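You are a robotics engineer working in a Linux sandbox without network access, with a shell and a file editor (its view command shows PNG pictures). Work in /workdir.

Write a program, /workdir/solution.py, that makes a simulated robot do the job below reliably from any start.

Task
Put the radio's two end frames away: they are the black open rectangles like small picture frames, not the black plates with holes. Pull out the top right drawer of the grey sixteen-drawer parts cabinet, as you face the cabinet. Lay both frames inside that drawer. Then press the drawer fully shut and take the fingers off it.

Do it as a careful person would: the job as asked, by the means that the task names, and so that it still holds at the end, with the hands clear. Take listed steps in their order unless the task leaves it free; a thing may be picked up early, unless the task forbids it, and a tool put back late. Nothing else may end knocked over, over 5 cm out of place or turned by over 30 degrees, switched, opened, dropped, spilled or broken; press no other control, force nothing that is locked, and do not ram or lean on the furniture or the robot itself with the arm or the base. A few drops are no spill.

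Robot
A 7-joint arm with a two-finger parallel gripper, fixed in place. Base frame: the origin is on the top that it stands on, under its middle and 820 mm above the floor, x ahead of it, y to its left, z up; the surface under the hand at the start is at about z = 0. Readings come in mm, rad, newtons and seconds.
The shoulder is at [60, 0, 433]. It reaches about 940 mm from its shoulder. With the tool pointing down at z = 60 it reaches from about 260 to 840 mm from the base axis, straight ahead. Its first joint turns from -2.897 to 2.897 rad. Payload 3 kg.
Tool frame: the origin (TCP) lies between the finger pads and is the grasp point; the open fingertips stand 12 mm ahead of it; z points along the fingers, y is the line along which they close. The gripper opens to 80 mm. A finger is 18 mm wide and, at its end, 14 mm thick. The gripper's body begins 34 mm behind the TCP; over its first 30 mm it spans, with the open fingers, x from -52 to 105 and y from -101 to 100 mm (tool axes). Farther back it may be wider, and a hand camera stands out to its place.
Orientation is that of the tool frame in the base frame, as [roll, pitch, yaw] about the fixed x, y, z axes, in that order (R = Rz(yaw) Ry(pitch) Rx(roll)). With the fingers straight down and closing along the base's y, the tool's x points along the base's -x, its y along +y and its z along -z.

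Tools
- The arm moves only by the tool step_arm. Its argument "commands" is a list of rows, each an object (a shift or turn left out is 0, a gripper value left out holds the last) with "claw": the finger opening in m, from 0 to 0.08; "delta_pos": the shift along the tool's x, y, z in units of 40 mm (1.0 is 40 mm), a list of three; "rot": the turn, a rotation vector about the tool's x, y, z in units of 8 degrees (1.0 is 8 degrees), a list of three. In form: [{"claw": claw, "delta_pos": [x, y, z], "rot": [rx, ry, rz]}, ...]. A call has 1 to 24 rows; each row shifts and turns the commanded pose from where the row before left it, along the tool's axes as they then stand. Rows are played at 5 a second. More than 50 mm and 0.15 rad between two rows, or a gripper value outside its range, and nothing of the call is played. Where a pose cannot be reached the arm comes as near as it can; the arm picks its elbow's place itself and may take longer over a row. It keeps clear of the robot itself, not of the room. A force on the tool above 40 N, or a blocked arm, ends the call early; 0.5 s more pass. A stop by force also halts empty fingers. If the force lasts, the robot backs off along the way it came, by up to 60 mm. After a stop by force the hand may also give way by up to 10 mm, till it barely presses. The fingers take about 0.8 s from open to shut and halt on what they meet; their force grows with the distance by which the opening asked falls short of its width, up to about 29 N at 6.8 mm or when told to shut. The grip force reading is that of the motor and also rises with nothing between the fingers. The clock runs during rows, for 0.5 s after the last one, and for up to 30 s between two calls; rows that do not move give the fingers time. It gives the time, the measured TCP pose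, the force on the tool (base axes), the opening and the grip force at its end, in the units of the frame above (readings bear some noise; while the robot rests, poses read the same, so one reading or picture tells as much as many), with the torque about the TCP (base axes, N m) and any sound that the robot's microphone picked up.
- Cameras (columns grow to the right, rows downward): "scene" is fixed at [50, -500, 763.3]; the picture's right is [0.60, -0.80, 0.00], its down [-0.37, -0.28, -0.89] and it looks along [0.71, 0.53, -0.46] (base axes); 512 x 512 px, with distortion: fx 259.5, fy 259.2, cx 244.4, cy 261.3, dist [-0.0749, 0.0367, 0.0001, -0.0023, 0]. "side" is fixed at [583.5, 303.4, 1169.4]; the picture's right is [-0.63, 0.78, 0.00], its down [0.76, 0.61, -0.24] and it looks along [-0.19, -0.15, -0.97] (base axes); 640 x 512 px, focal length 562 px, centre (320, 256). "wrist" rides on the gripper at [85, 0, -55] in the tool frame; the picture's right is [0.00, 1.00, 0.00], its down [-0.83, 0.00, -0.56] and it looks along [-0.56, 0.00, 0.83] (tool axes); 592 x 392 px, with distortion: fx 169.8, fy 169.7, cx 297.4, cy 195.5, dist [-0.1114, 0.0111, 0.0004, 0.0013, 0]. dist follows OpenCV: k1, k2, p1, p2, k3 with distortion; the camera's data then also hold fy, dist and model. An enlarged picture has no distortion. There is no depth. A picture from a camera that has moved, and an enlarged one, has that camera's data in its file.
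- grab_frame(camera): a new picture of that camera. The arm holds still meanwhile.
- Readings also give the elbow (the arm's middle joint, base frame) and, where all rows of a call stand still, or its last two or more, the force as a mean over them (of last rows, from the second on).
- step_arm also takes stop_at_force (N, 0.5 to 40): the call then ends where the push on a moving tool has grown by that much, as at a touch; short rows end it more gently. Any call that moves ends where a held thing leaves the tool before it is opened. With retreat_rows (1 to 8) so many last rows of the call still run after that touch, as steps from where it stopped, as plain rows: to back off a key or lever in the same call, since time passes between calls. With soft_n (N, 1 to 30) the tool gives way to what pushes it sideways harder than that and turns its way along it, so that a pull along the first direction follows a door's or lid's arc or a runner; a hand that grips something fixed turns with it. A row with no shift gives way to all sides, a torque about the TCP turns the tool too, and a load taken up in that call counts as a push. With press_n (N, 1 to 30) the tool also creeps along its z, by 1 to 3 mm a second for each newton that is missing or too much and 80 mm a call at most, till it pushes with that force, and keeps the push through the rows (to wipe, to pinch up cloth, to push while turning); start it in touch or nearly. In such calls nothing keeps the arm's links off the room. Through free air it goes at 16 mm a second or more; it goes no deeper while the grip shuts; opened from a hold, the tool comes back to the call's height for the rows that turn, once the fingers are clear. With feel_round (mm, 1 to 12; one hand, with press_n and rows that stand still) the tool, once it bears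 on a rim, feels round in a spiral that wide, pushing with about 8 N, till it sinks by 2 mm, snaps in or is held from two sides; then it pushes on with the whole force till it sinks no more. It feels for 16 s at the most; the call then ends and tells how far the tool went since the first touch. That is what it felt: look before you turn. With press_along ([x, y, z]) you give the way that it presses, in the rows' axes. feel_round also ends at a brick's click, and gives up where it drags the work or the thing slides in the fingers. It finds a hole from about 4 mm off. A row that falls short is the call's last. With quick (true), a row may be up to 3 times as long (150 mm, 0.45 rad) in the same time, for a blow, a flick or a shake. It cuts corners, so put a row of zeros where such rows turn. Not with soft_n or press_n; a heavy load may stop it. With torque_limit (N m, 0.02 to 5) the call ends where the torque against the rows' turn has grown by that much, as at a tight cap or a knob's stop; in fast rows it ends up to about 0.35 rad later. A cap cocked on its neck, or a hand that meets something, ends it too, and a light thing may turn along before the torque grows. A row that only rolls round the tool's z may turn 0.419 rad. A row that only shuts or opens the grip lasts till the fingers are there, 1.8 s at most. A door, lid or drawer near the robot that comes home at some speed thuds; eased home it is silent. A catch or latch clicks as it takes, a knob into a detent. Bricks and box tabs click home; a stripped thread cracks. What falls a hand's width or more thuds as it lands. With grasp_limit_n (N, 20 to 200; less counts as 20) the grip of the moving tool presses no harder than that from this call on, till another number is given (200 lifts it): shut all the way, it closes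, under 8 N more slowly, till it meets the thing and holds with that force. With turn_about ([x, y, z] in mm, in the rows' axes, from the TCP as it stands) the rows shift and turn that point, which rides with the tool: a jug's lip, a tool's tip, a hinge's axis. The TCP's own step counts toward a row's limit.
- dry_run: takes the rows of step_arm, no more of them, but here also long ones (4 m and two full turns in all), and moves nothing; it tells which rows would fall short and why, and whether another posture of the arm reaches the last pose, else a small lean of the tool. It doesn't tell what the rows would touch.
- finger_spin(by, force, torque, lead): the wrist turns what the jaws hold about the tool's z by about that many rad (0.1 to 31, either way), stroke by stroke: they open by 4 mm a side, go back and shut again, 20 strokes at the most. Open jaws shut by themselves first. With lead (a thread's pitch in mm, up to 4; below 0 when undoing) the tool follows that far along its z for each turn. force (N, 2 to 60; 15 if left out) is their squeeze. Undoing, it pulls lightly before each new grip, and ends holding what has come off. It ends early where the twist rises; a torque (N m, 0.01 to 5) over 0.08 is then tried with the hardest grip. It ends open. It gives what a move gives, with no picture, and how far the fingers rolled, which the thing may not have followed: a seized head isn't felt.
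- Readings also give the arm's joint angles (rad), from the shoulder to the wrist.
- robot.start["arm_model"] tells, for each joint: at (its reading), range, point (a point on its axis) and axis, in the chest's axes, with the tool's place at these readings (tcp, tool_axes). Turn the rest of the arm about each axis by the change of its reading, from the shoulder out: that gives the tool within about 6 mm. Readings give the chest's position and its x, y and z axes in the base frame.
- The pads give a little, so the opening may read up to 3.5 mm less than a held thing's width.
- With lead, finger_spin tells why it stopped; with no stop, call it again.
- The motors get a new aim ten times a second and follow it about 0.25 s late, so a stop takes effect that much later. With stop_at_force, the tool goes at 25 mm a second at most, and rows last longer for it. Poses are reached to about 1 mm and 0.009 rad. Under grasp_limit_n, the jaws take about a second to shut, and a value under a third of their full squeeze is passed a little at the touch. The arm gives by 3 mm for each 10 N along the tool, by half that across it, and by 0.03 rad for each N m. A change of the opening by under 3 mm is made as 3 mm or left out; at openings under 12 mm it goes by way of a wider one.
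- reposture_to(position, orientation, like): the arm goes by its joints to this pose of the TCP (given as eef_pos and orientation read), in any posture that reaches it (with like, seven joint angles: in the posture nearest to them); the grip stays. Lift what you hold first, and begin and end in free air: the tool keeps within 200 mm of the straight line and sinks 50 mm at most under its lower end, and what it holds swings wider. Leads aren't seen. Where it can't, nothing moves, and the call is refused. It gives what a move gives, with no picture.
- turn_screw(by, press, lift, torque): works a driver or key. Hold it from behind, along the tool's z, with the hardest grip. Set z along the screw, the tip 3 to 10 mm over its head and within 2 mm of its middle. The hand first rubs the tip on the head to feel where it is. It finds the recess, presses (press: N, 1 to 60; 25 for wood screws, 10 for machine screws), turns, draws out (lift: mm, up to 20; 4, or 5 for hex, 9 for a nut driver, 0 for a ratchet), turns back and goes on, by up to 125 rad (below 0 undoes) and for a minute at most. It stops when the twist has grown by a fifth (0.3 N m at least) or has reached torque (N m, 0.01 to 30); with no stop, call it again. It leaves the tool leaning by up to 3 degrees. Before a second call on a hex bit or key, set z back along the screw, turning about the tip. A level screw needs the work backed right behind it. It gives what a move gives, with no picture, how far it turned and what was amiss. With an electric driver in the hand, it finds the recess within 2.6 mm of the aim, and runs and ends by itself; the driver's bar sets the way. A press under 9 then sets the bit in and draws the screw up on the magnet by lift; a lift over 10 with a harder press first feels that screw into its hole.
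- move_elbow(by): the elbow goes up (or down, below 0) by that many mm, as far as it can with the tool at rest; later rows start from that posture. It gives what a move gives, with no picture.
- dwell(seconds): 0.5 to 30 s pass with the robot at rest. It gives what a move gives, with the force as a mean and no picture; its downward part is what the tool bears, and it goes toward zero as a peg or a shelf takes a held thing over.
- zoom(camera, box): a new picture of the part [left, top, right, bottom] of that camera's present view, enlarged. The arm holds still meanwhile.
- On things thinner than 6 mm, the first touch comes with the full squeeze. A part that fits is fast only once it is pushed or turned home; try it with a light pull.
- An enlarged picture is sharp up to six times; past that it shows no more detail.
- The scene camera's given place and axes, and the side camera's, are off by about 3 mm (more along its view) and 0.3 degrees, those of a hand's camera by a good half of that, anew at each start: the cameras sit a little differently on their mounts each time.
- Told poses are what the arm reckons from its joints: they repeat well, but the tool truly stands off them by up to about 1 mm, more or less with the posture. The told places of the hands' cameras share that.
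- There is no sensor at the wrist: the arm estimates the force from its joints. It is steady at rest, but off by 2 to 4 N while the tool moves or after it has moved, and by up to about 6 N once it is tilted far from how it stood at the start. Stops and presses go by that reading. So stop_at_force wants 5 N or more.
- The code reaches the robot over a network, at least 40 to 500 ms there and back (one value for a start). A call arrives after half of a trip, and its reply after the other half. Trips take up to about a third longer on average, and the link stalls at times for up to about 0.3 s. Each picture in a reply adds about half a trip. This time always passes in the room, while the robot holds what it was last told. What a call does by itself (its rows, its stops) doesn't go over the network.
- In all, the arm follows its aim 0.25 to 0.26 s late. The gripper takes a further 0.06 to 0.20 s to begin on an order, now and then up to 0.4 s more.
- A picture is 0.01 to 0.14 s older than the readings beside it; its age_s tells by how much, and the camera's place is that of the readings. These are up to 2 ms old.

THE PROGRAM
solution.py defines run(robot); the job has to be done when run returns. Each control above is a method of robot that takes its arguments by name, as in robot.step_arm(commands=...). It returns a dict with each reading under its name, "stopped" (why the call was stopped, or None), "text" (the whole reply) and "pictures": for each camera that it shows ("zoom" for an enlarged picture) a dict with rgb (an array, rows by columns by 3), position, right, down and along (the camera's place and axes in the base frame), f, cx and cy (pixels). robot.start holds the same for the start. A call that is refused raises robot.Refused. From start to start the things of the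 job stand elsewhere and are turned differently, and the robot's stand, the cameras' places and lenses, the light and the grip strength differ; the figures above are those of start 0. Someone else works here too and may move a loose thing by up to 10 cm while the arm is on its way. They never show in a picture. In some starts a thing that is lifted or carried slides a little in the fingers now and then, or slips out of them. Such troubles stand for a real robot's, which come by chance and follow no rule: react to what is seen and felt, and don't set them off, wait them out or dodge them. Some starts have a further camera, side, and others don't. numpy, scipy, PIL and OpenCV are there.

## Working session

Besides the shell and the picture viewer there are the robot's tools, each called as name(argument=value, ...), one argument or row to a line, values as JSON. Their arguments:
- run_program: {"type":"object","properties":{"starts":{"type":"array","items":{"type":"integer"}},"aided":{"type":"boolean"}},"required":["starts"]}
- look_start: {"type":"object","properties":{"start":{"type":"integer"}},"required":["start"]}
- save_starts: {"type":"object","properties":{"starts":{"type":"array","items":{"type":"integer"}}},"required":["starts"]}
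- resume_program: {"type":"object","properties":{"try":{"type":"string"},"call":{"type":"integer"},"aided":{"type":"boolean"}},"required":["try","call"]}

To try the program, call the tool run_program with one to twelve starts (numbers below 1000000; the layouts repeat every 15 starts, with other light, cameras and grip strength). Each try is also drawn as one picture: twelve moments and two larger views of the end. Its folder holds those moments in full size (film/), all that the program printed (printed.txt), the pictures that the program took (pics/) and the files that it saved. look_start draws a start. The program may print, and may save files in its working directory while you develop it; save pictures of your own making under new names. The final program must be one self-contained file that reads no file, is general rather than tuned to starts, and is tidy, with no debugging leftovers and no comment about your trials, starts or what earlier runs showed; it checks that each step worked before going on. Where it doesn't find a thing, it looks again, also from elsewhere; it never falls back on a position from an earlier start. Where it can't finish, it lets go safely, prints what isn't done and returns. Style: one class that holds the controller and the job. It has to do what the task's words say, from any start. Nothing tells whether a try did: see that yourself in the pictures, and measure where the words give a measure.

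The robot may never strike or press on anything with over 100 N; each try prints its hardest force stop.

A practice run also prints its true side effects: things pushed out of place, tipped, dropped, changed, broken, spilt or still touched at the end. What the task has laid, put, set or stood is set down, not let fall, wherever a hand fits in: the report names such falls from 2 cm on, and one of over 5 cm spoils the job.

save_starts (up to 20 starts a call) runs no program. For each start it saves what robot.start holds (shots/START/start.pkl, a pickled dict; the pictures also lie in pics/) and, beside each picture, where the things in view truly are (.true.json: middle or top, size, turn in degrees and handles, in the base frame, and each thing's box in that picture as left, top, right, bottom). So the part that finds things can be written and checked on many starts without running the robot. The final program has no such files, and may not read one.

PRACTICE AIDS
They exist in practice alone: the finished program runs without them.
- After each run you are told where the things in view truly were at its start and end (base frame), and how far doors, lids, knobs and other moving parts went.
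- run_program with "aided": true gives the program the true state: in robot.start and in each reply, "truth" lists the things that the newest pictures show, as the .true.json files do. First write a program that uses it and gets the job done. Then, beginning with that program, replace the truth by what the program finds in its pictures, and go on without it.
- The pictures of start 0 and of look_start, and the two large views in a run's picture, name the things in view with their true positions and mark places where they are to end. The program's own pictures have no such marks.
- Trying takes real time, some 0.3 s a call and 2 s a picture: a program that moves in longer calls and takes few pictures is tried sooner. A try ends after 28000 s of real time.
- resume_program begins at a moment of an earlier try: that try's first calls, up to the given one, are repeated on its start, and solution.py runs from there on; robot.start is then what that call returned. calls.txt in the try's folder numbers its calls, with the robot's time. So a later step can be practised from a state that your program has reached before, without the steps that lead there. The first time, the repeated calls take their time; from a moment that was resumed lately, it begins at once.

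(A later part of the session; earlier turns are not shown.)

```bash
cd /workdir && sed -n 830,1225p dev/main.py; cat dev/trace.py
```

```text
                                       [0.1, 0.1, 0.1, 0.001], (4,))[1] for column in (-1, 0))
            if share > 0.5 and own > 0.6 and beyond < 0.5:
                self.cabinet = pose
                return True
            step = COLUMN if beyond >= 0.5 else -COLUMN if own <= 0.6 else 0
            pose = pose + np.append(turned(pose[3] * UP) @ EY * step, 0)
        return False

    # ---- the drawer

    def open_drawer(self):
        """Pinches the tab by its side edges and pulls; the grip tells if the drawer came along."""
        for _ in range(3):
            axes, out = self.facing_cabinet(TAB_LEAN), heading(self.cabinet[3])
            grip = self.cabinet_point(TAB_FRONT - 1, 0, TAB_HIGH + 2)
            self.go(grip + 30 * out, axes)
            self.set_jaws(2 * TAB_HALF + 17)
            self.line(grip, axes, step=5, stop_at_force=7)
            self.set_jaws(0)
            start = self.tool.place
            if self.holds(2 * TAB_HALF):
                self.line(self.aim.place + PULL * out, axes, step=5, stop_at_force=18)
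            self.opening, came_along = (self.tool.place - start) @ out, self.holds(2 * TAB_HALF)
            self.set_jaws(2 * TAB_HALF + 17)
            self.line(self.aim.place + 20 * out, axes)
            if came_along and self.opening > PULL - 5:
                self.drawer_floor = self.look_into_drawer()
                return
            self.shut_drawer()
            if not self.measure_cabinet(self.cabinet):
                break
        raise Unfinished("the drawer could not be pulled out")

    def shut_drawer(self):
        """Eases the drawer home with the shut fingers, till two presses end at the same place."""
        axes, out = self.facing_cabinet(TAB_LEAN), heading(self.cabinet[3])
        home = self.cabinet_point(TAB_FRONT + FINGERTIP, 0, TAB_HIGH + 2)
        self.go(home + (self.opening + 20) * out, axes)
        self.set_jaws(0)
        self.line(home + 8 * out, axes, step=5, stop_at_force=12)
        before = np.inf
        for force in (8, 8, 14, 14):
            stopped = not self.line(home - 10 * out, axes, step=1, stop_at_force=force)
            left = (self.tool.place - home) @ out
            shut, before = stopped and abs(left) < 5 and abs(left - before) < 1, left
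            self.line(self.aim.place + 6 * out, axes)
            if shut:
                break
        self.opening = 0.0 if shut else max(left, 0.0)
        self.line(self.aim.place + 25 * out, axes, step=15)
        if not shut:
            raise Unfinished("the drawer does not go fully home")

    def look_into_drawer(self):
        """The shades on the floor of the open drawer, always seen from the same pose."""
        self.go(self.cabinet_point(self.opening - 90, 0, HIGH), self.facing_cabinet())
        middle = self.cabinet_point(self.opening - 70, 0, DRAWER_FLOOR + FRAME_THICK)
        points = grid(middle, 66, 1.0, heading(self.cabinet[3]))
        inside = np.abs(self.in_cabinet_axes(points[:, 0])[:, 1]) < DRAWER_HALF - 2
        return cv2.blur(shades(self.look(middle, 70), points[inside])[0], (3, 3))

    def drawer_has_gained_a_frame(self):
        before, self.drawer_floor = self.drawer_floor, self.look_into_drawer()
        change = self.drawer_floor - before
        return np.sum(change - np.median(change) < -0.5) > 200

    # ---- finding a frame

    def failures_at(self, frame):
        return sum(np.linalg.norm(place - frame.centre) < HALF_LENGTH
                   for place, _ in self.failed_grasps)

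    def given_up(self, frame):
        return self.failures_at(frame) >= 6 or any(np.linalg.norm(place - frame.centre) < 25
                                                   for place in self.out_of_reach)

    def next_sighting(self):
        """Of the likeliest the one nearest to the drawer, so that no frame passes over another."""
        distances = [np.linalg.norm(place - self.cabinet[:3])
                     for _, place in self.sightings[:FRAME_COUNT - self.stowed]]
        return self.sightings.pop(int(np.argmin(distances)))[1]

    def find_frame(self):
        """Goes through the sightings, and looks over the bench again while none is a frame."""
        for azimuth in (None, 45, 5, 85, 25, 65, -30, 110):
            if azimuth is not None:
                self.survey_from(azimuth)
            while self.sightings:
                find = self.inspect(self.next_sighting())
                if find and not self.given_up(find.frame):
                    return find
        return None

    def inspect(self, place):
        """Measures the frame near a place from three sides. Gives a Find, or None."""
        for _ in range(3):
            views = self.look_from_three_sides(place)
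            frame = views and best_frame(views, place)
            if not frame:
                return None
            offset, place = np.linalg.norm((frame.centre - place)[:2]), frame.centre
            if offset < 30:
                close = self.look(place, 65)
                frame, share = fit_frame(views + [close], frame, (3, 1.5), 5, 0.1, 1)
                if share - flaws(frame, views[-1]) > 0.55:
                    things = standing_things(views, place - FRAME_THICK * UP)
                    return Find(frame, things, litter(frame, close))
        return None

    def look_from_three_sides(self, place):
        """Three views of a place from the corners of an L, clear of the cabinet and the wall."""
        x, y, _ = self.in_cabinet_axes(place)
        above = self.cabinet_point(max(x, HAND_RADIUS + 35 - CABINET_DEPTH), y, 0)
        out = unit((above - SHOULDER) * FLAT)
        corners = [above + ahead * out + aside * np.cross(UP, out)
                   for ahead, aside in ((-15, 30), (30, 30), (30, -30))]
        height, views = HIGH if any(map(self.near_cabinet, corners)) else place[2] + 225, []
        for corner in corners:
            if not self.travel(at_height(corner, height), tool_axes(-out)):
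                return None
            views.append(self.look(place, 150))
        return views

    # ---- handling a frame

    def has_room(self, tcp, axes):
        """Whether hand and wrist keep off the bench, the wall, the cabinet and its drawer there."""
        outline = [*tcp + HAND_OUTLINE @ axes.T, *wrist_outline(tcp, axes)]
        x, y, z = self.in_cabinet_axes(np.array(outline)).T
        return twist_fits(tcp, axes) and not np.any(
            (z < 2) | (x < 6 - CABINET_DEPTH) | (x < TAB_FRONT + 6) & (y < CABINET_RIGHT + 6)
            | (x < self.opening + TAB_FRONT + 6) & (y < DRAWER_HALF + 6))

    def best_grasp(self, find):
        """The least risky grasp that has room, or None. Its earlier failures count against one."""
        def possible(grasp):
            tcp = grasp.bar + (FRAME_THICK - FINGERTIP) * grasp.axes[:, 2]
            return self.has_room(tcp, grasp.axes) and (self.can_lay(grasp) or self.free_places)

        def cost(grasp):
            failures = sum(alike(Pose(grasp.bar, grasp.axes), pose) for pose in self.failed_grasps)
            return grasp.cost + 20 * failures + 12 * (not self.can_lay(grasp))

        return min(filter(possible, plan_grasps(*find)), key=cost, default=None)

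    def ways_out(self, frame, points):
        """Shifts that take a frame away from wall, cabinet and tall things, with their costs."""
        tall = points[points[:, 2] > FINGERTIP - PALM - 5]
        for angle in np.radians(range(0, 360, 20)):
            shift = SLIDE * heading(angle)
            x, y, _ = self.in_cabinet_axes(frame.centre + shift)
            room = min(HAND_RADIUS, x + CABINET_DEPTH,
                       np.hypot(max(x - self.opening, 0), max(y - CABINET_RIGHT, 0)),
                       *np.linalg.norm((tall - frame.centre - shift)[:, :2], axis=1) + 30)
            inside = [np.all(np.abs((points - frame.centre - t * shift) @ frame.axes)[:, :2]
                             < [frame.length, frame.width], axis=1) for t in (0, 0.35, 0.7, 1)]
            swept = np.sum(np.any(inside[1:], axis=0) & ~inside[0])
            yield (HAND_RADIUS - room) / 3 + min(swept / 8, 30), shift

    def plan_slides(self, frame, things):
        """Ways to draw a frame along by one corner that are not yet tried: (cost, touch, shift)."""
        tried = [touch for place, touch in self.slides if np.linalg.norm(place - frame.centre) < 25]
        ways = sorted(self.ways_out(frame, things[0]), key=lambda way: way[0])[len(tried):3]
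        for (cost, shift), touch in product(ways, corner_touches(frame)):
            passed = [touch.place + t * shift for t in (0, 0.5, 1)]
            if (all(self.has_room(place, touch.axes) for place in passed)
                    and not any(alike(touch, other) for other in tried)):
                risk = max(crowding(place, touch.axes, things) for place in passed)
                yield cost + risk, touch, shift

    def slide_clear(self, find, limit):
        """Draws a frame out of a tight place, if that costs less than `limit`."""
        frame, things, _ = find
        cost, touch, shift = min(self.plan_slides(frame, things), key=lambda plan: plan[0],
                                 default=(np.inf, None, None))
        if cost >= limit:
            return False
        self.slides.append((frame.centre, touch))
        self.set_jaws(0)
        if self.travel(touch.place + 75 * UP, touch.axes):
            self.ease_to(touch.place - 4 * UP, 9)
            if abs(self.tool.place[2] - touch.place[2] + 0.5) < 3:
                self.line(self.aim.place + shift, step=5, press_n=6, stop_at_force=18,
                          press_along=(-UP @ touch.axes).tolist())
            self.line(self.aim.place + 75 * UP, step=15)
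        self.note(frame.centre + (self.tool.place - touch.place) * FLAT, SURE)
        return True

    def pick(self, frame, grasp):
        """Takes the frame by one bar and lifts it a little. Tells whether it is held."""
        down = grasp.axes[:, 2]
        self.set_jaws(jaw_opening(grasp.width))
        if not self.travel(grasp.bar - 75 * down, grasp.axes):
            return False
        seen, share = fit_frame([self.look(frame.centre, 55)], frame, (4, 2, 1.5), 0.2, 0.005, 0.1)
        if share < 0.5 or np.linalg.norm(seen.centre - frame.centre) > 4:
            return False
        bar = seen.centre + seen.axes @ ((grasp.bar - frame.centre) @ frame.axes)
        touch = bar - FINGERTIP * down
        if self.line(touch - 45 * down, grasp.axes):
            self.ease_to(touch + (FRAME_THICK + 3) * down, 11)
        if (self.tool.place - touch) @ down > 1.3:
            self.set_jaws(0)
            held, start = seen_from(self.tool, seen), self.aim
            if self.holds(grasp.width):
                if self.line(start.place - 20 * down, step=5, stop_at_force=10):
                    if self.holds(grasp.width):
                        self.held = held
                        return True
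                elif self.holds(grasp.width):
                    self.line(start.place, step=3, stop_at_force=7)
            self.set_jaws(jaw_opening(grasp.width))
        self.line(bar - 75 * down, grasp.axes, step=15)
        return False

    def low_way(self, place, axes):
        """The legs that take a held frame low over the bench, parallel to the cabinet's front."""
        x, y, z = self.in_cabinet_axes(self.aim.place)
        end_x, end_y, _ = self.in_cabinet_axes(place)
        clear_x, clear_y = max(x, HAND_RADIUS - CABINET_DEPTH), max(y, CABINET_RIGHT + HAND_RADIUS)
        legs = [Leg([self.cabinet_point(x, y, max(z, CARRY))])]
        if (clear_x, clear_y) != (x, y):
            legs.append(Leg([self.cabinet_point(clear_x, clear_y, max(z, CARRY))]))
        corners = ((LANE, max(y, LANE_END)), (LANE, max(end_y, LANE_END)), (end_x, end_y))
        return legs + [Leg([self.cabinet_point(*xy, CARRY) for xy in corners], axes)]

    def resting_poses(self):
        """Poses that hold the frame just over where one has lain before, with their costs.

        It is not pressed down there, since a lead may run under it.
        """
        held = self.held
        lift = 2 + np.abs(held.axes[2, :2]) @ [held.length, held.width]
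        for (cost, (frame, things, _)), half_turn in product(self.free_places, (0, np.pi)):
            yaw = bearing(frame.axes[:, 0]) + half_turn + bearing(held.axes[:, 0])
            axes = tool_axes(heading(yaw))
            place = frame.centre - axes @ held.centre + lift * UP
            cost += crowding(place, axes, things) + np.linalg.norm(place - self.aim.place) / 40
            yield cost + 1000 * (not self.has_room(place, axes)), Pose(place, axes)

    def set_down(self):
        """Lays the held frame on the bench and lets go."""
        place, axes = min(self.resting_poses(), key=lambda option: option[0])[1]
        if self.move(*self.low_way(place, axes)):
            self.line(place + 35 * UP)
            self.ease_to(place, 6)
        elif self.gap > 3:
            self.line(at_height(self.aim.place, FINGERTIP), step=5, stop_at_force=7)
        self.release(self.gap + 6)
        self.line(self.aim.place + 60 * UP, step=15)

    def release(self, opening):
        self.set_jaws(opening)
        self.held = None

    def look_at_held(self, spread):
        """Measures anew how the frame sits in the fingers. Tells whether it was seen."""
        view = self.look(self.tool.place + self.tool.axes @ self.held.centre, 55)
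        view.update(eye=CAMERA_AT + self.camera_shift @ CAMERA_AXES, axes=CAMERA_AXES)
        seen, share = fit_held(view, self.held, spread)
        if share > 0.6:
            self.held = seen
        return share > 0.6

    def sits_well(self):
        """Whether the held frame is still level, and has not slid to the very fingertips."""
        limit = max(pinch_depth(self.held) + SLACK, FINGERTIP - SLACK)
        return (self.look_at_held(SLIDING) and pinch_depth(self.held) < limit
                and self.held.axes[2, 2] < -0.98)

    def laying_axes(self, grasp):
        """The frame lies along the drawer; held by an end, it points into the cabinet."""
        if not grasp.at_end:
            return self.facing_cabinet()
        right = heading(self.cabinet[3] + np.pi / 2)
        return turned(RIM_SLOPE * right) @ tool_axes(-grasp.side * right)

    def can_lay(self, grasp):
        return twist_fits(self.cabinet_point(PULL / 2, 0, 0), self.laying_axes(grasp))

    def laying_places(self, grasp):
        """Where the tool is as the frame has passed the rim, and as the palm is just above that."""
        held, front = self.held, self.opening + DRAWER_INNER_FRONT
        fingers = grasp.width / 2 + np.array([MIDDLE_THICK, ROOT_THICK + 2])
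        if grasp.at_end:
            reach = abs(held.centre[1]) + held.length
            x = (front - fingers + reach - [0, 16]) / 2
            y, rim = np.full(2, grasp.side * held.centre[0]), CABINET_TOP - RIM_SLOPE * x[1]
        else:
            reach = abs(held.centre[1]) + held.width
            x = np.full(2, max(front / 2 - 5 + 10 * self.stowed - held.centre[0], 56))
            y, rim = grasp.side * (reach - fingers) / 2, DRAWER_RIM
        return [self.cabinet_point(*place) for place in zip(x, y, (DRAWER_RIM - 6, rim + 2 + PALM))]

    def lay_in_drawer(self, grasp):
        """Takes the held frame to the drawer and lays it in. Tells whether it got near enough."""
        if not self.look_at_held(SETTLING) and self.rise_to(CARRY):
            self.look_at_held(SETTLING)
        axes = self.laying_axes(grasp)
        beside = self.cabinet_point(LANE, CABINET_RIGHT + HAND_RADIUS + 40, LOW)
        legs = self.low_way(self.cabinet_point(LANE, LANE_END, CARRY), axes) + [Leg([beside])]
        if not (self.move(*legs) and self.holds(grasp.width) and self.sits_well()):
            return False
        entry, deepest = self.laying_places(grasp)
        over = at_height(entry, self.cabinet[2] + DRAWER_RIM + 32)
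        x, _, z = self.in_cabinet_axes(over)
        raised = self.cabinet_point(x, CABINET_RIGHT + HAND_RADIUS, z)
        if self.move(Leg([raised]), Leg([over]), Leg([entry], step=20)):
            for nudge in (0, 2, -2, 0):
                self.ease_to(deepest + nudge * axes[:, 1], 5)
                if self.tool.place[2] < deepest[2] + 4 or not self.holds(grasp.width):
                    break
                self.line(self.aim.place + 4 * UP)
            self.release(max(self.gap + 4.5, 12.5))
            self.move(Leg([entry], step=15), Leg([at_height(entry, HIGH)]))
        elif self.holds(grasp.width):
            self.rise_to(over[2])
            self.move(Leg([raised]), Leg([beside]))
            return False
        return True

    def stow(self, find, grasp):
        """One attempt to get a frame into the drawer, or else to where it is easier to take."""
        if not self.pick(find.frame, grasp):
            self.failed_grasps.append(Pose(grasp.bar, grasp.axes))
            self.note(find.frame.centre, SURE)
            return
        ready = self.opening > 0 and self.can_lay(grasp)
        if ready or not self.free_places:
            self.free_places.append((grasp.cost, find))
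        reached_drawer = ready and self.lay_in_drawer(grasp)
        if self.held and self.holds(grasp.width):
            self.set_down()
        self.held = None
        last_held = at_height(self.tool.place, FRAME_THICK)
        if reached_drawer and self.drawer_has_gained_a_frame():
            self.stowed += 1
        else:
            self.note(last_held, SURE)
        if self.opening == 0:
            self.open_drawer()

    # ---- the job

    def advance(self):
        """Does the next thing that gets a frame nearer to lying in the drawer."""
        find = self.find_frame()
        grasp = find and self.best_grasp(find)
        risk = grasp.cost + 14 * self.failures_at(find.frame) if grasp else np.inf
        if find and risk > RISKY and self.slide_clear(find, min(risk, 2 * RISKY)):
            return
        if grasp:
            self.stow(find, grasp)
        elif self.opening > 0:
            self.shut_drawer()   # to see and reach what lies under it
            under_drawer = self.cabinet_point(PULL / 2, 0, FRAME_THICK)
            self.note(find.frame.centre if find else under_drawer, SURE)
        elif find:
            self.out_of_reach.append(find.frame.centre)
        else:
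            raise Unfinished("no further frame was found that the hand has room to take")

    def put_frames_in(self):
        self.locate_cabinet()
        self.open_drawer()
        for _ in range(ATTEMPTS):
            self.advance()
            if self.stowed == FRAME_COUNT:
                return
        raise Unfinished("a frame could not be picked up and kept hold of")

    def let_go(self):
        if self.held and self.gap > 3:
            self.set_down()
        self.rise_to(HIGH + 40)

    def attempt(self, step):
        try:
            step()
        except (Unfinished, self.robot.Refused) as trouble:
            print(f"Stopped: {trouble}.")

    def run(self):
        self.attempt(self.put_frames_in)
        self.attempt(self.let_go)
        if self.opening > 0:
            self.attempt(self.shut_drawer)
            self.attempt(self.let_go)
        if self.stowed < FRAME_COUNT:
            print(f"Not done: {self.stowed} of the {FRAME_COUNT} end frames lie in the drawer.")
        if self.opening > 0:
            print(f"Not done: the drawer still stands out by {self.opening:.0f} mm.")


def run(robot):
    FrameStower(robot).run()

class Traced(FrameStower):
    def p(self,*a): print(*[np.round(x,1).tolist() if isinstance(x,(np.ndarray,np.floating,float)) else x for x in a],end=' | ')
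    def read(self,reply):
        st=super().read(reply); t=reply['text']
        if st and getattr(self,'quiet',0)==0 or (st and ('left the tool' in t or '40' in str(st))):
            self.p('STOP',t[6:11],np.round(self.tool.place).astype(int).tolist(),str(st)[:70])
        return st
    def move(self,*legs,**o):
        self.quiet='stop_at_force' in o
        ok=super().move(*legs,**o); q=self.quiet; self.quiet=0
        if not ok and not q: self.p('SHORT',self.tool.place,legs[-1].places[-1])
        return ok
    def pick(self,frame,grasp):
        ok=super().pick(frame,grasp)
        self.p('\npick',np.round(self.in_cabinet_axes(frame.centre)).astype(int).tolist(),'c%d w%.0f'%(grasp.cost,grasp.width),self.held.centre[2] if ok else 'FAIL','' if self.can_lay(grasp) else 'NOLAY')
        return ok
    def look_at_held(self,spread):
        b=self.held; r=super().look_at_held(spread)
        self.p('%+.1f'%(pinch_depth(self.held)-pinch_depth(b)) if r else 'UNSEEN'); return r
    def sits_well(self):
        r=super().sits_well()
        if not r: self.p('SLID')
        return r
    def set_jaws(self,o):
        if self.cabinet is not None and self.tool.place[2]>240 and 0<o<20 and self.gap<14 and self.tool.place[2]<300: self.p('z',self.tool.place[2])
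        super().set_jaws(o)
    def drawer_has_gained_a_frame(self):
        b=self.drawer_floor; r=super().drawer_has_gained_a_frame(); c=self.drawer_floor-b
        self.p('dark',int(np.sum(c-np.median(c)<-0.5))); return r
    def inspect(self,place):
        r=super().inspect(place)
        if not r: self.p('none at',np.round(place).astype(int).tolist())
        elif np.linalg.norm((r[0].centre-place)[:2])>15: self.p('found off',np.round(r[0].centre).astype(int).tolist(),np.degrees(np.arccos(r[0].axes[2,2])))
        return r
    def shut_drawer(self):
        if self.stowed<2: self.p('SHUT')
        super().shut_drawer()
    def slide_clear(self,find,limit):
        r=super().slide_clear(find,limit)
        self.p('\nslide',limit,r,np.round(self.in_cabinet_axes(self.tool.place)).astype(int).tolist() if r else '',round(np.degrees(np.arccos(min(1,-self.tool.axes[2,2])))) if r else ''); return r

def _chain(reading,q):
    m=reading['arm_model']; P=[np.array(p,float) for p in m['point']]; A=[unit(a) for a in m['axis']]
    for k in reversed(range(7)):
        T=turned((q[k]-m['at'][k])*A[k])
        for j in range(k+1,7): P[j]=P[k]+T@(P[j]-P[k]); A[j]=T@A[j]
    return np.array(P)+reading['chest position'],np.array(A)
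def _wrist(W,a6,a5):
    pts=[]; b=np.cross(a6,a5)
    for t in np.linspace(0,2*np.pi,16,endpoint=False):
        r=np.cos(t)*a5+np.sin(t)*b
        for y,rad in ((-52,40),(-30,52),(40,52),(80,55),(110,52),(130,40)): pts.append(W+y*a6+rad*r)
    return np.array(pts)
def _bd(p,lo,hi):
    d=np.maximum(np.array(lo)-p,p-np.array(hi)); out=np.linalg.norm(np.maximum(d,0),axis=1)
    return np.where(out>0,out,d.max(axis=1)).min()
_Tr=Traced
class Traced(_Tr):
    worst=(999,); j5=0
    def watch(self,reply):
        if getattr(self,'cabinet',None) is not None:
            q=reply['joint angles']; P,A=_chain(self.robot.start,q); p=self.in_cabinet_axes(_wrist(P[5],A[5],A[4]))
            c=min(_bd(p,(0,-43,231),(self.opening+17,43,290)),_bd(p,(-156,-343,0),(0,52.5,299)))
            if c<self.worst[0]: self.worst=(round(c),np.round(self.in_cabinet_axes(np.array(reply['eef_pos']))).tolist(),round(q[4],2))
        for l in reply['text'].splitlines():
            if 'leant' in l or 'thud' in l: self.p('TEXT',reply['text'][6:11],l[:60])
    def read(self,reply):
        self.watch(reply); return super().read(reply)
    def run(self):
        super().run(); self.p('wrist',self.worst)
```

run_program(
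  starts=[216,217,218,219,220,221,222],
)

```text
start 216: the program ran to its end; ended at 187 s after 97 calls; force stops 0; side effects: none; picture: runs/042_start216/film.png
truly, at the start (base frame, mm): top right parts cabinet drawer middle [247.0, 693.0, 248.0], slid to 0.0 (shut 0.0, open 125.0); end frame middle [441.0, 150.0, 4.0], turned -42.0 degrees; end frame middle [537.0, 288.0, 5.0], turned -154.0 degrees; red toroid core middle [146.0, 716.0, 235.0], turned -32.0 degrees; top third parts cabinet drawer middle [179.0, 761.0, 248.0], slid to 0.0 (shut 0.0, open 125.0); second right parts cabinet drawer middle [247.0, 693.0, 175.0], slid to 0.0 (shut 0.0, open 125.0); spare control knob middle [141.0, 724.0, 165.0], turned -53.0 degrees; second third parts cabinet drawer middle [179.0, 761.0, 175.0], slid to 0.0 (shut 0.0, open 125.0); charger's contact lid middle [243.0, 505.0, 67.0], turned to -0.0 degrees (shut 0.0, open 110.0); top second parts cabinet drawer middle [110.0, 830.0, 248.0], slid to 0.0 (shut 0.0, open 125.0)
truly, at the end (base frame, mm): top right parts cabinet drawer middle [247.0, 693.0, 248.0], slid to -0.0 (shut 0.0, open 125.0); end frame middle [224.0, 691.0, 237.0], turned -136.0 degrees; end frame middle [252.0, 677.0, 233.0], turned -135.0 degrees; red toroid core middle [146.0, 716.0, 235.0], turned -32.0 degrees; red toroid core middle [159.0, 744.0, 235.0], turned -35.0 degrees; top third parts cabinet drawer middle [179.0, 761.0, 248.0], slid to 0.0 (shut 0.0, open 125.0); red toroid core middle [180.0, 763.0, 235.0], turned -36.0 degrees; second right parts cabinet drawer middle [247.0, 693.0, 175.0], slid to 0.0 (shut 0.0, open 125.0); spare control knob middle [141.0, 724.0, 165.0], turned -53.0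 degrees; second third parts cabinet drawer middle [179.0, 761.0, 175.0], slid to 0.0 (shut 0.0, open 125.0); top second parts cabinet drawer middle [110.0, 830.0, 248.0], slid to 0.0 (shut 0.0, open 125.0); hexagon coax adapter middle [212.0, 651.0, 91.0], turned -57.0 degrees; third right parts cabinet drawer middle [247.0, 693.0, 102.0], slid to 0.0 (shut 0.0, open 125.0); second second parts cabinet drawer middle [110.0, 830.0, 175.0], slid to 0.0 (shut 0.0, open 125.0); white power resistor middle [133.0, 732.0, 89.0], turned -63.0 degrees; third third parts cabinet drawer middle [179.0, 761.0, 102.0], slid to 0.0 (shut 0.0, open 125.0)
truly, parts that move: top right parts cabinet drawer slides from 0 (shut) to 125 (open) mm: 0 at the start, 0 to 122.7 on the way, -0 at the end; top third parts cabinet drawer slides from 0 (shut) to 125 (open) mm: 0 at the start, 0 to 0 on the way, 0 at the end; second right parts cabinet drawer slides from 0 (shut) to 125 (open) mm: 0 at the start, 0 to 0 on the way, 0 at the end; second third parts cabinet drawer slides from 0 (shut) to 125 (open) mm: 0 at the start, 0 to 0 on the way, 0 at the end; charger's contact lid turns from 0 (shut) to 110 (open) degrees: -0 at the start, -0 to -0 on the way, -0 at the end; top second parts cabinet drawer slides from 0 (shut) to 125 (open) mm: 0 at the start, 0 to 0 on the way, 0 at the end; clear screw box lid turns from 0 (shut) to 175 (open) degrees: 95 at the start, 95 to 95 on the way, 95 at the end; second second parts cabinet drawer slides from 0 (shut) to 125 (open) mm: 0 at the start, 0 to 0 on the way, 0 at the end

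pick [6, 491, 7] c0 w11 5.9  | +0.1 | +0.2 | z 257.6 | dark 2109 | 
pick [172, 521, 6] c1 w11 8.3  | -0.0 | +0.1 | z 257.4 | dark 1678 | wrist (67, [5.0, 217.0, 150.0], 0.12) |

start 217: the program ran to its end; ended at 192 s after 102 calls; force stops 0; side effects: none; picture: runs/042_start217/film.png
truly, at the start (base frame, mm): top right parts cabinet drawer middle [212.0, 728.0, 248.0], slid to 0.0 (shut 0.0, open 125.0); end frame middle [406.0, 185.0, 4.0], turned -42.0 degrees; end frame middle [474.0, 330.0, 5.0], turned -143.0 degrees
truly, at the end (base frame, mm): top right parts cabinet drawer middle [212.0, 728.0, 248.0], slid to -0.0 (shut 0.0, open 125.0); end frame middle [189.0, 728.0, 237.0], turned -134.0 degrees; top right parts cabinet drawer inside top [213.0, 729.0, 231.0], turned -45.0 degrees; end frame middle [207.0, 703.0, 233.0], turned -135.0 degrees; red toroid core middle [111.0, 752.0, 235.0], turned -32.0 degrees; red toroid core middle [123.0, 780.0, 235.0], turned -35.0 degrees; top third parts cabinet drawer middle [143.0, 797.0, 248.0], slid to 0.0 (shut 0.0, open 125.0); red toroid core middle [145.0, 798.0, 235.0], turned -36.0 degrees; quartz crystal middle [182.0, 679.0, 160.0], turned -49.0 degrees; second right parts cabinet drawer middle [212.0, 728.0, 175.0], slid to 0.0 (shut 0.0, open 125.0); spare control knob middle [105.0, 759.0, 165.0], turned -53.0 degrees; second third parts cabinet drawer middle [143.0, 797.0, 175.0], slid to 0.0 (shut 0.0, open 125.0); top second parts cabinet drawer middle [75.0, 865.0, 248.0], slid to 0.0 (shut 0.0, open 125.0); hexagon coax adapter middle [176.0, 687.0, 91.0], turned -57.0 degrees; third right parts cabinet drawer middle [212.0, 728.0, 102.0], slid to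 0.0 (shut 0.0, open 125.0); second second parts cabinet drawer middle [75.0, 865.0, 175.0], slid to 0.0 (shut 0.0, open 125.0)
truly, parts that move: top right parts cabinet drawer slides from 0 (shut) to 125 (open) mm: 0 at the start, 0 to 123 on the way, -0 at the end; clear screw box lid turns from 0 (shut) to 175 (open) degrees: 95 at the start, 95 to 95 on the way, 95 at the end; top third parts cabinet drawer slides from 0 (shut) to 125 (open) mm: 0 at the start, 0 to 0 on the way, 0 at the end; top second parts cabinet drawer slides from 0 (shut) to 125 (open) mm: 0 at the start, 0 to 0 on the way, 0 at the end; second third parts cabinet drawer slides from 0 (shut) to 125 (open) mm: 0 at the start, 0 to 0 on the way, 0 at the end; second right parts cabinet drawer slides from 0 (shut) to 125 (open) mm: 0 at the start, 0 to 0 on the way, 0 at the end; second second parts cabinet drawer slides from 0 (shut) to 125 (open) mm: 0 at the start, 0 to 0 on the way, 0 at the end; top left parts cabinet drawer slides from 0 (shut) to 125 (open) mm: 0 at the start, 0 to 0 on the way, 0 at the end

pick [23, 467, 8] c0 w12 5.3  | +0.1 | +0.2 | z 256.7 | dark 2141 | 
pick [174, 521, 7] c1 w11 7.9  | +0.1 | +0.2 | z 257.4 | dark 1688 | wrist (74, [6.0, 217.0, 150.0], 0.09) |

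start 218: the program ran to its end; ended at 183 s after 99 calls; force stops 0; side effects: none; picture: runs/042_start218/film.png
truly, at the start (base frame, mm): top right parts cabinet drawer middle [247.0, 693.0, 248.0], slid to 0.0 (shut 0.0, open 125.0); end frame middle [441.0, 150.0, 4.0], turned -42.0 degrees; top right parts cabinet drawer inside top [249.0, 694.0, 231.0], turned -45.0 degrees; end frame middle [559.0, 258.0, 5.0], turned -142.0 degrees
truly, at the end (base frame, mm): top right parts cabinet drawer middle [247.0, 693.0, 248.0], slid to -0.0 (shut 0.0, open 125.0); end frame middle [225.0, 688.0, 237.0], turned -134.0 degrees; end frame middle [252.0, 676.0, 233.0], turned -135.0 degrees; red toroid core middle [146.0, 716.0, 235.0], turned -32.0 degrees; red toroid core middle [159.0, 744.0, 235.0], turned -35.0 degrees; top third parts cabinet drawer middle [179.0, 761.0, 248.0], slid to 0.0 (shut 0.0, open 125.0); red toroid core middle [180.0, 763.0, 235.0], turned -36.0 degrees; quartz crystal middle [218.0, 644.0, 160.0], turned -49.0 degrees; second right parts cabinet drawer middle [247.0, 693.0, 175.0], slid to 0.0 (shut 0.0, open 125.0); spare control knob middle [141.0, 724.0, 165.0], turned -53.0 degrees; spare control knob middle [158.0, 743.0, 165.0], turned -48.0 degrees; second third parts cabinet drawer middle [179.0, 761.0, 175.0], slid to 0.0 (shut 0.0, open 125.0); top second parts cabinet drawer middle [110.0, 830.0, 248.0], slid to 0.0 (shut 0.0, open 125.0); hexagon coax adapter middle [212.0, 651.0, 91.0], turned -57.0 degrees; third right parts cabinet drawer middle [247.0, 693.0, 102.0], slid to 0.0 (shut 0.0, open 125.0); second second parts cabinet drawer middle [110.0, 830.0, 175.0], slid to 0.0 (shut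 0.0, open 125.0)
truly, parts that move: top right parts cabinet drawer slides from 0 (shut) to 125 (open) mm: 0 at the start, 0 to 122.1 on the way, -0 at the end; clear screw box lid turns from 0 (shut) to 175 (open) degrees: 95 at the start, 95 to 95 on the way, 95 at the end; top third parts cabinet drawer slides from 0 (shut) to 125 (open) mm: 0 at the start, 0 to 0 on the way, 0 at the end; top second parts cabinet drawer slides from 0 (shut) to 125 (open) mm: 0 at the start, 0 to 0 on the way, 0 at the end; second third parts cabinet drawer slides from 0 (shut) to 125 (open) mm: 0 at the start, 0 to 0 on the way, 0 at the end; second right parts cabinet drawer slides from 0 (shut) to 125 (open) mm: 0 at the start, 0 to 0 on the way, 0 at the end; second second parts cabinet drawer slides from 0 (shut) to 125 (open) mm: 0 at the start, 0 to 0 on the way, 0 at the end; top left parts cabinet drawer slides from 0 (shut) to 125 (open) mm: 0 at the start, 0 to 0 on the way, 0 at the end

pick [19, 527, 9] c0 w11 5.5  | +0.1 | +0.2 | z 255.5 | dark 2157 | 
pick [179, 519, 7] c1 w11 8.6  | -0.0 | +0.1 | z 255.7 | dark 1821 | wrist (65, [6.0, 218.0, 150.0], 0.12) |

start 219: the program ran to its end; ended at 191 s after 94 calls; force stops 0; side effects: none; picture: runs/042_start219/film.png
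truly, at the start (base frame, mm): top right parts cabinet drawer middle [665.0, 364.0, 248.0], slid to 0.0 (shut 0.0, open 125.0); end frame middle [418.0, -156.0, 4.0], turned -87.0 degrees; top right parts cabinet drawer inside top [667.0, 364.0, 231.0], turned -90.0 degrees; end frame middle [603.0, -3.0, 3.0], turned 68.0 degrees
truly, at the end (base frame, mm): top right parts cabinet drawer middle [665.0, 364.0, 248.0], slid to -0.0 (shut 0.0, open 125.0); end frame middle [649.0, 378.0, 237.0], turned -179.0 degrees; end frame middle [676.0, 363.0, 233.0], turned 0.0 degrees; red toroid core middle [610.0, 453.0, 235.0], turned -77.0 degrees; red toroid core middle [639.0, 464.0, 235.0], turned -80.0 degrees; top third parts cabinet drawer middle [665.0, 461.0, 248.0], slid to 0.0 (shut 0.0, open 125.0); red toroid core middle [667.0, 461.0, 235.0], turned -81.0 degrees; second right parts cabinet drawer middle [665.0, 364.0, 175.0], slid to 0.0 (shut 0.0, open 125.0); spare control knob middle [612.0, 462.0, 165.0], turned -98.0 degrees; second third parts cabinet drawer middle [665.0, 461.0, 175.0], slid to 0.0 (shut 0.0, open 125.0); top second parts cabinet drawer middle [665.0, 558.0, 248.0], slid to 0.0 (shut 0.0, open 125.0); hexagon coax adapter middle [611.0, 360.0, 91.0], turned -102.0 degrees; third right parts cabinet drawer middle [665.0, 364.0, 102.0], slid to 0.0 (shut 0.0, open 125.0); second second parts cabinet drawer middle [665.0, 558.0, 175.0], slid to 0.0 (shut 0.0, open 125.0); white power resistor middle [611.0, 473.0, 89.0], turned -108.0 degrees; third third parts cabinet drawer middle [665.0, 461.0, 102.0], slid to 0.0 (shut 0.0, open 125.0)
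truly, parts that move: top right parts cabinet drawer slides from 0 (shut) to 125 (open) mm: 0 at the start, 0 to 121.9 on the way, -0 at the end; top third parts cabinet drawer slides from 0 (shut) to 125 (open) mm: 0 at the start, 0 to 0 on the way, 0 at the end; top second parts cabinet drawer slides from 0 (shut) to 125 (open) mm: 0 at the start, 0 to 0 on the way, 0 at the end; second third parts cabinet drawer slides from 0 (shut) to 125 (open) mm: 0 at the start, 0 to 0 on the way, 0 at the end; second right parts cabinet drawer slides from 0 (shut) to 125 (open) mm: 0 at the start, 0 to 0 on the way, 0 at the end; second second parts cabinet drawer slides from 0 (shut) to 125 (open) mm: 0 at the start, 0 to 0 on the way, 0 at the end; top left parts cabinet drawer slides from 0 (shut) to 125 (open) mm: 0 at the start, 0 to 0 on the way, 0 at the end; charger's contact lid turns from 0 (shut) to 110 (open) degrees: -0 at the start, -0 to -0 on the way, -0 at the end

pick [-11, 368, 5] c30 w7 7.8  | +0.1 | +0.1 | z 261.5 | dark 2196 | 
pick [174, 522, 6] c1 w11 8.1  | +0.0 | +0.1 | z 259.0 | dark 2174 | wrist (49, [4.0, 217.0, 151.0], 0.46) |

start 220: the program ran to its end; ended at 203 s after 99 calls; force stops 0; side effects: none; picture: runs/042_start220/film.png
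truly, at the start (base frame, mm): top right parts cabinet drawer middle [177.0, 763.0, 248.0], slid to 0.0 (shut 0.0, open 125.0); end frame middle [371.0, 221.0, 4.0], turned -42.0 degrees; top right parts cabinet drawer inside top [178.0, 764.0, 231.0], turned -45.0 degrees; end frame middle [397.0, 308.0, 3.0], turned -140.0 degrees
truly, at the end (base frame, mm): top right parts cabinet drawer middle [177.0, 763.0, 248.0], slid to -0.0 (shut 0.0, open 125.0); end frame middle [155.0, 760.0, 238.0], turned -135.0 degrees; top right parts cabinet drawer inside top [178.0, 764.0, 231.0], turned -45.0 degrees; end frame middle [154.0, 759.0, 233.0], turned -135.0 degrees; red toroid core middle [76.0, 787.0, 235.0], turned -32.0 degrees; red toroid core middle [88.0, 815.0, 235.0], turned -35.0 degrees; top third parts cabinet drawer middle [108.0, 832.0, 248.0], slid to 0.0 (shut 0.0, open 125.0); red toroid core middle [110.0, 833.0, 235.0], turned -36.0 degrees; second right parts cabinet drawer middle [177.0, 763.0, 175.0], slid to 0.0 (shut 0.0, open 125.0); spare control knob middle [70.0, 794.0, 165.0], turned -53.0 degrees; spare control knob middle [87.0, 814.0, 165.0], turned -48.0 degrees; second third parts cabinet drawer middle [108.0, 832.0, 175.0], slid to 0.0 (shut 0.0, open 125.0); top second parts cabinet drawer middle [40.0, 900.0, 248.0], slid to 0.0 (shut 0.0, open 125.0); hexagon coax adapter middle [141.0, 722.0, 91.0], turned -57.0 degrees; third right parts cabinet drawer middle [177.0, 763.0, 102.0], slid to 0.0 (shut 0.0, open 125.0); second second parts cabinet drawer middle [40.0, 900.0, 175.0], slid to 0.0 (shut 0.0, open 125.0)
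truly, parts that move: top right parts cabinet drawer slides from 0 (shut) to 125 (open) mm: 0 at the start, 0 to 123.1 on the way, -0 at the end; clear screw box lid turns from 0 (shut) to 175 (open) degrees: 95 at the start, 95 to 95 on the way, 95 at the end; top third parts cabinet drawer slides from 0 (shut) to 125 (open) mm: 0 at the start, 0 to 0 on the way, 0 at the end; top second parts cabinet drawer slides from 0 (shut) to 125 (open) mm: 0 at the start, 0 to 0 on the way, 0 at the end; second third parts cabinet drawer slides from 0 (shut) to 125 (open) mm: 0 at the start, 0 to 0 on the way, 0 at the end; second right parts cabinet drawer slides from 0 (shut) to 125 (open) mm: 0 at the start, 0 to 0 on the way, 0 at the end; second second parts cabinet drawer slides from 0 (shut) to 125 (open) mm: 0 at the start, 0 to 0 on the way, 0 at the end; top left parts cabinet drawer slides from 0 (shut) to 125 (open) mm: 0 at the start, 0 to 0 on the way, 0 at the end

pick [93, 477, 5] c4 w7 8.5  | +0.0 | +0.2 | z 257.5 | dark 2061 | 
pick [175, 521, 7] c1 w11 7.8  | -0.0 | +0.1 | z 257.0 | dark 1007 | wrist (78, [6.0, 217.0, 151.0], 0.14) |

start 221: the program ran to its end; ended at 177 s after 97 calls; force stops 0; side effects: none; picture: runs/042_start221/film.png
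truly, at the start (base frame, mm): top right parts cabinet drawer middle [283.0, 657.0, 248.0], slid to 0.0 (shut 0.0, open 125.0); end frame middle [477.0, 115.0, 4.0], turned -42.0 degrees; end frame middle [538.0, 229.0, 6.0], turned 30.0 degrees; red toroid core middle [182.0, 681.0, 235.0], turned -32.0 degrees
truly, at the end (base frame, mm): top right parts cabinet drawer middle [283.0, 657.0, 248.0], slid to -0.0 (shut 0.0, open 125.0); end frame middle [262.0, 654.0, 238.0], turned -135.0 degrees; end frame middle [268.0, 660.0, 233.0], turned 46.0 degrees; red toroid core middle [182.0, 681.0, 235.0], turned -32.0 degrees; red toroid core middle [194.0, 709.0, 235.0], turned -35.0 degrees; top third parts cabinet drawer middle [214.0, 726.0, 248.0], slid to 0.0 (shut 0.0, open 125.0); red toroid core middle [216.0, 727.0, 235.0], turned -36.0 degrees; second right parts cabinet drawer middle [283.0, 657.0, 175.0], slid to 0.0 (shut 0.0, open 125.0); spare control knob middle [176.0, 688.0, 165.0], turned -53.0 degrees; second third parts cabinet drawer middle [214.0, 726.0, 175.0], slid to 0.0 (shut 0.0, open 125.0); top second parts cabinet drawer middle [146.0, 794.0, 248.0], slid to 0.0 (shut 0.0, open 125.0); hexagon coax adapter middle [247.0, 616.0, 91.0], turned -57.0 degrees; third right parts cabinet drawer middle [283.0, 657.0, 102.0], slid to 0.0 (shut 0.0, open 125.0); second second parts cabinet drawer middle [146.0, 794.0, 175.0], slid to 0.0 (shut 0.0, open 125.0); white power resistor middle [168.0, 696.0, 89.0], turned -63.0 degrees; third third parts cabinet drawer middle [214.0, 726.0, 102.0], slid to 0.0 (shut 0.0, open 125.0)
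truly, parts that move: top right parts cabinet drawer slides from 0 (shut) to 125 (open) mm: 0 at the start, 0 to 122.7 on the way, -0 at the end; top third parts cabinet drawer slides from 0 (shut) to 125 (open) mm: 0 at the start, 0 to 0 on the way, 0 at the end; top second parts cabinet drawer slides from 0 (shut) to 125 (open) mm: 0 at the start, 0 to 0 on the way, 0 at the end; second third parts cabinet drawer slides from 0 (shut) to 125 (open) mm: 0 at the start, 0 to 0 on the way, 0 at the end; second right parts cabinet drawer slides from 0 (shut) to 125 (open) mm: 0 at the start, 0 to 0 on the way, 0 at the end; second second parts cabinet drawer slides from 0 (shut) to 125 (open) mm: 0 at the start, 0 to 0 on the way, 0 at the end; top left parts cabinet drawer slides from 0 (shut) to 125 (open) mm: 0 at the start, 0 to 0 on the way, 0 at the end; third third parts cabinet drawer slides from 0 (shut) to 125 (open) mm: 0 at the start, 0 to 0 on the way, 0 at the end

pick [51, 483, 7] c0 w11 5.7  | -0.1 | -0.1 | z 256.9 | dark 2107 | 
pick [175, 521, 6] c1 w11 8.4  | -0.0 | +0.1 | z 256.1 | dark 998 | wrist (55, [6.0, 217.0, 149.0], 0.16) |

start 222: the program ran to its end; ended at 194 s after 97 calls; force stops 0; side effects: none; picture: runs/042_start222/film.png
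truly, at the start (base frame, mm): top right parts cabinet drawer middle [665.0, 364.0, 248.0], slid to 0.0 (shut 0.0, open 125.0); end frame middle [418.0, -156.0, 4.0], turned -87.0 degrees; end frame middle [588.0, -33.0, 3.0], turned -88.0 degrees
truly, at the end (base frame, mm): top right parts cabinet drawer middle [665.0, 364.0, 248.0], slid to -0.0 (shut 0.0, open 125.0); end frame middle [645.0, 378.0, 238.0], turned -180.0 degrees; top right parts cabinet drawer inside top [667.0, 364.0, 231.0], turned -90.0 degrees; end frame middle [658.0, 380.0, 233.0], turned 0.0 degrees; red toroid core middle [610.0, 453.0, 235.0], turned -77.0 degrees; red toroid core middle [639.0, 464.0, 235.0], turned -80.0 degrees; top third parts cabinet drawer middle [665.0, 461.0, 248.0], slid to 0.0 (shut 0.0, open 125.0); red toroid core middle [667.0, 461.0, 235.0], turned -81.0 degrees; quartz crystal middle [609.0, 351.0, 160.0], turned -94.0 degrees; second right parts cabinet drawer middle [665.0, 364.0, 175.0], slid to 0.0 (shut 0.0, open 125.0); spare control knob middle [612.0, 462.0, 165.0], turned -98.0 degrees; spare control knob middle [638.0, 464.0, 165.0], turned -94.0 degrees; second third parts cabinet drawer middle [665.0, 461.0, 175.0], slid to 0.0 (shut 0.0, open 125.0); top second parts cabinet drawer middle [665.0, 558.0, 248.0], slid to 0.0 (shut 0.0, open 125.0); hexagon coax adapter middle [611.0, 360.0, 91.0], turned -102.0 degrees; third right parts cabinet drawer middle [665.0, 364.0, 102.0], slid to 0.0 (shut 0.0, open 125.0)
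truly, parts that move: top right parts cabinet drawer slides from 0 (shut) to 125 (open) mm: 0 at the start, 0 to 122.7 on the way, -0 at the end; top third parts cabinet drawer slides from 0 (shut) to 125 (open) mm: 0 at the start, 0 to 0 on the way, 0 at the end; top second parts cabinet drawer slides from 0 (shut) to 125 (open) mm: 0 at the start, 0 to 0 on the way, 0 at the end; second third parts cabinet drawer slides from 0 (shut) to 125 (open) mm: 0 at the start, 0 to 0 on the way, 0 at the end; second right parts cabinet drawer slides from 0 (shut) to 125 (open) mm: 0 at the start, 0 to 0 on the way, 0 at the end; charger's contact lid turns from 0 (shut) to 110 (open) degrees: -0 at the start, -0 to -0 on the way, -0 at the end; clear screw box lid turns from 0 (shut) to 175 (open) degrees: 95 at the start, 95 to 95 on the way, 95 at the end; third right parts cabinet drawer slides from 0 (shut) to 125 (open) mm: 0 at the start, 0 to 0 on the way, 0 at the end

pick [3, 397, 6] c5 w11 7.6  | +0.1 | +0.2 | z 256.1 | dark 2103 | 
pick [173, 521, 6] c1 w11 8.2  | +0.0 | +0.1 | z 257.0 | dark 1163 | wrist (49, [6.0, 216.0, 151.0], 0.46) |
```

```bash
cd /workdir && cp dev/main.py solution.py && python -m py_compile solution.py && rm -rf __pycache__ && grep -nE "open\(|pickle|imwrite|truth|print\(" solution.py; python -m pyflakes solution.py 2>/dev/null; md5sum solution.py
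```

```text
1210:            print(f"Stopped: {trouble}.")
1219:            print(f"Not done: {self.stowed} of the {FRAME_COUNT} end frames lie in the drawer.")
1221:            print(f"Not done: the drawer still stands out by {self.opening:.0f} mm.")
82a0be58dbcf8bb2357ed27fe00a9b7d  solution.py
```

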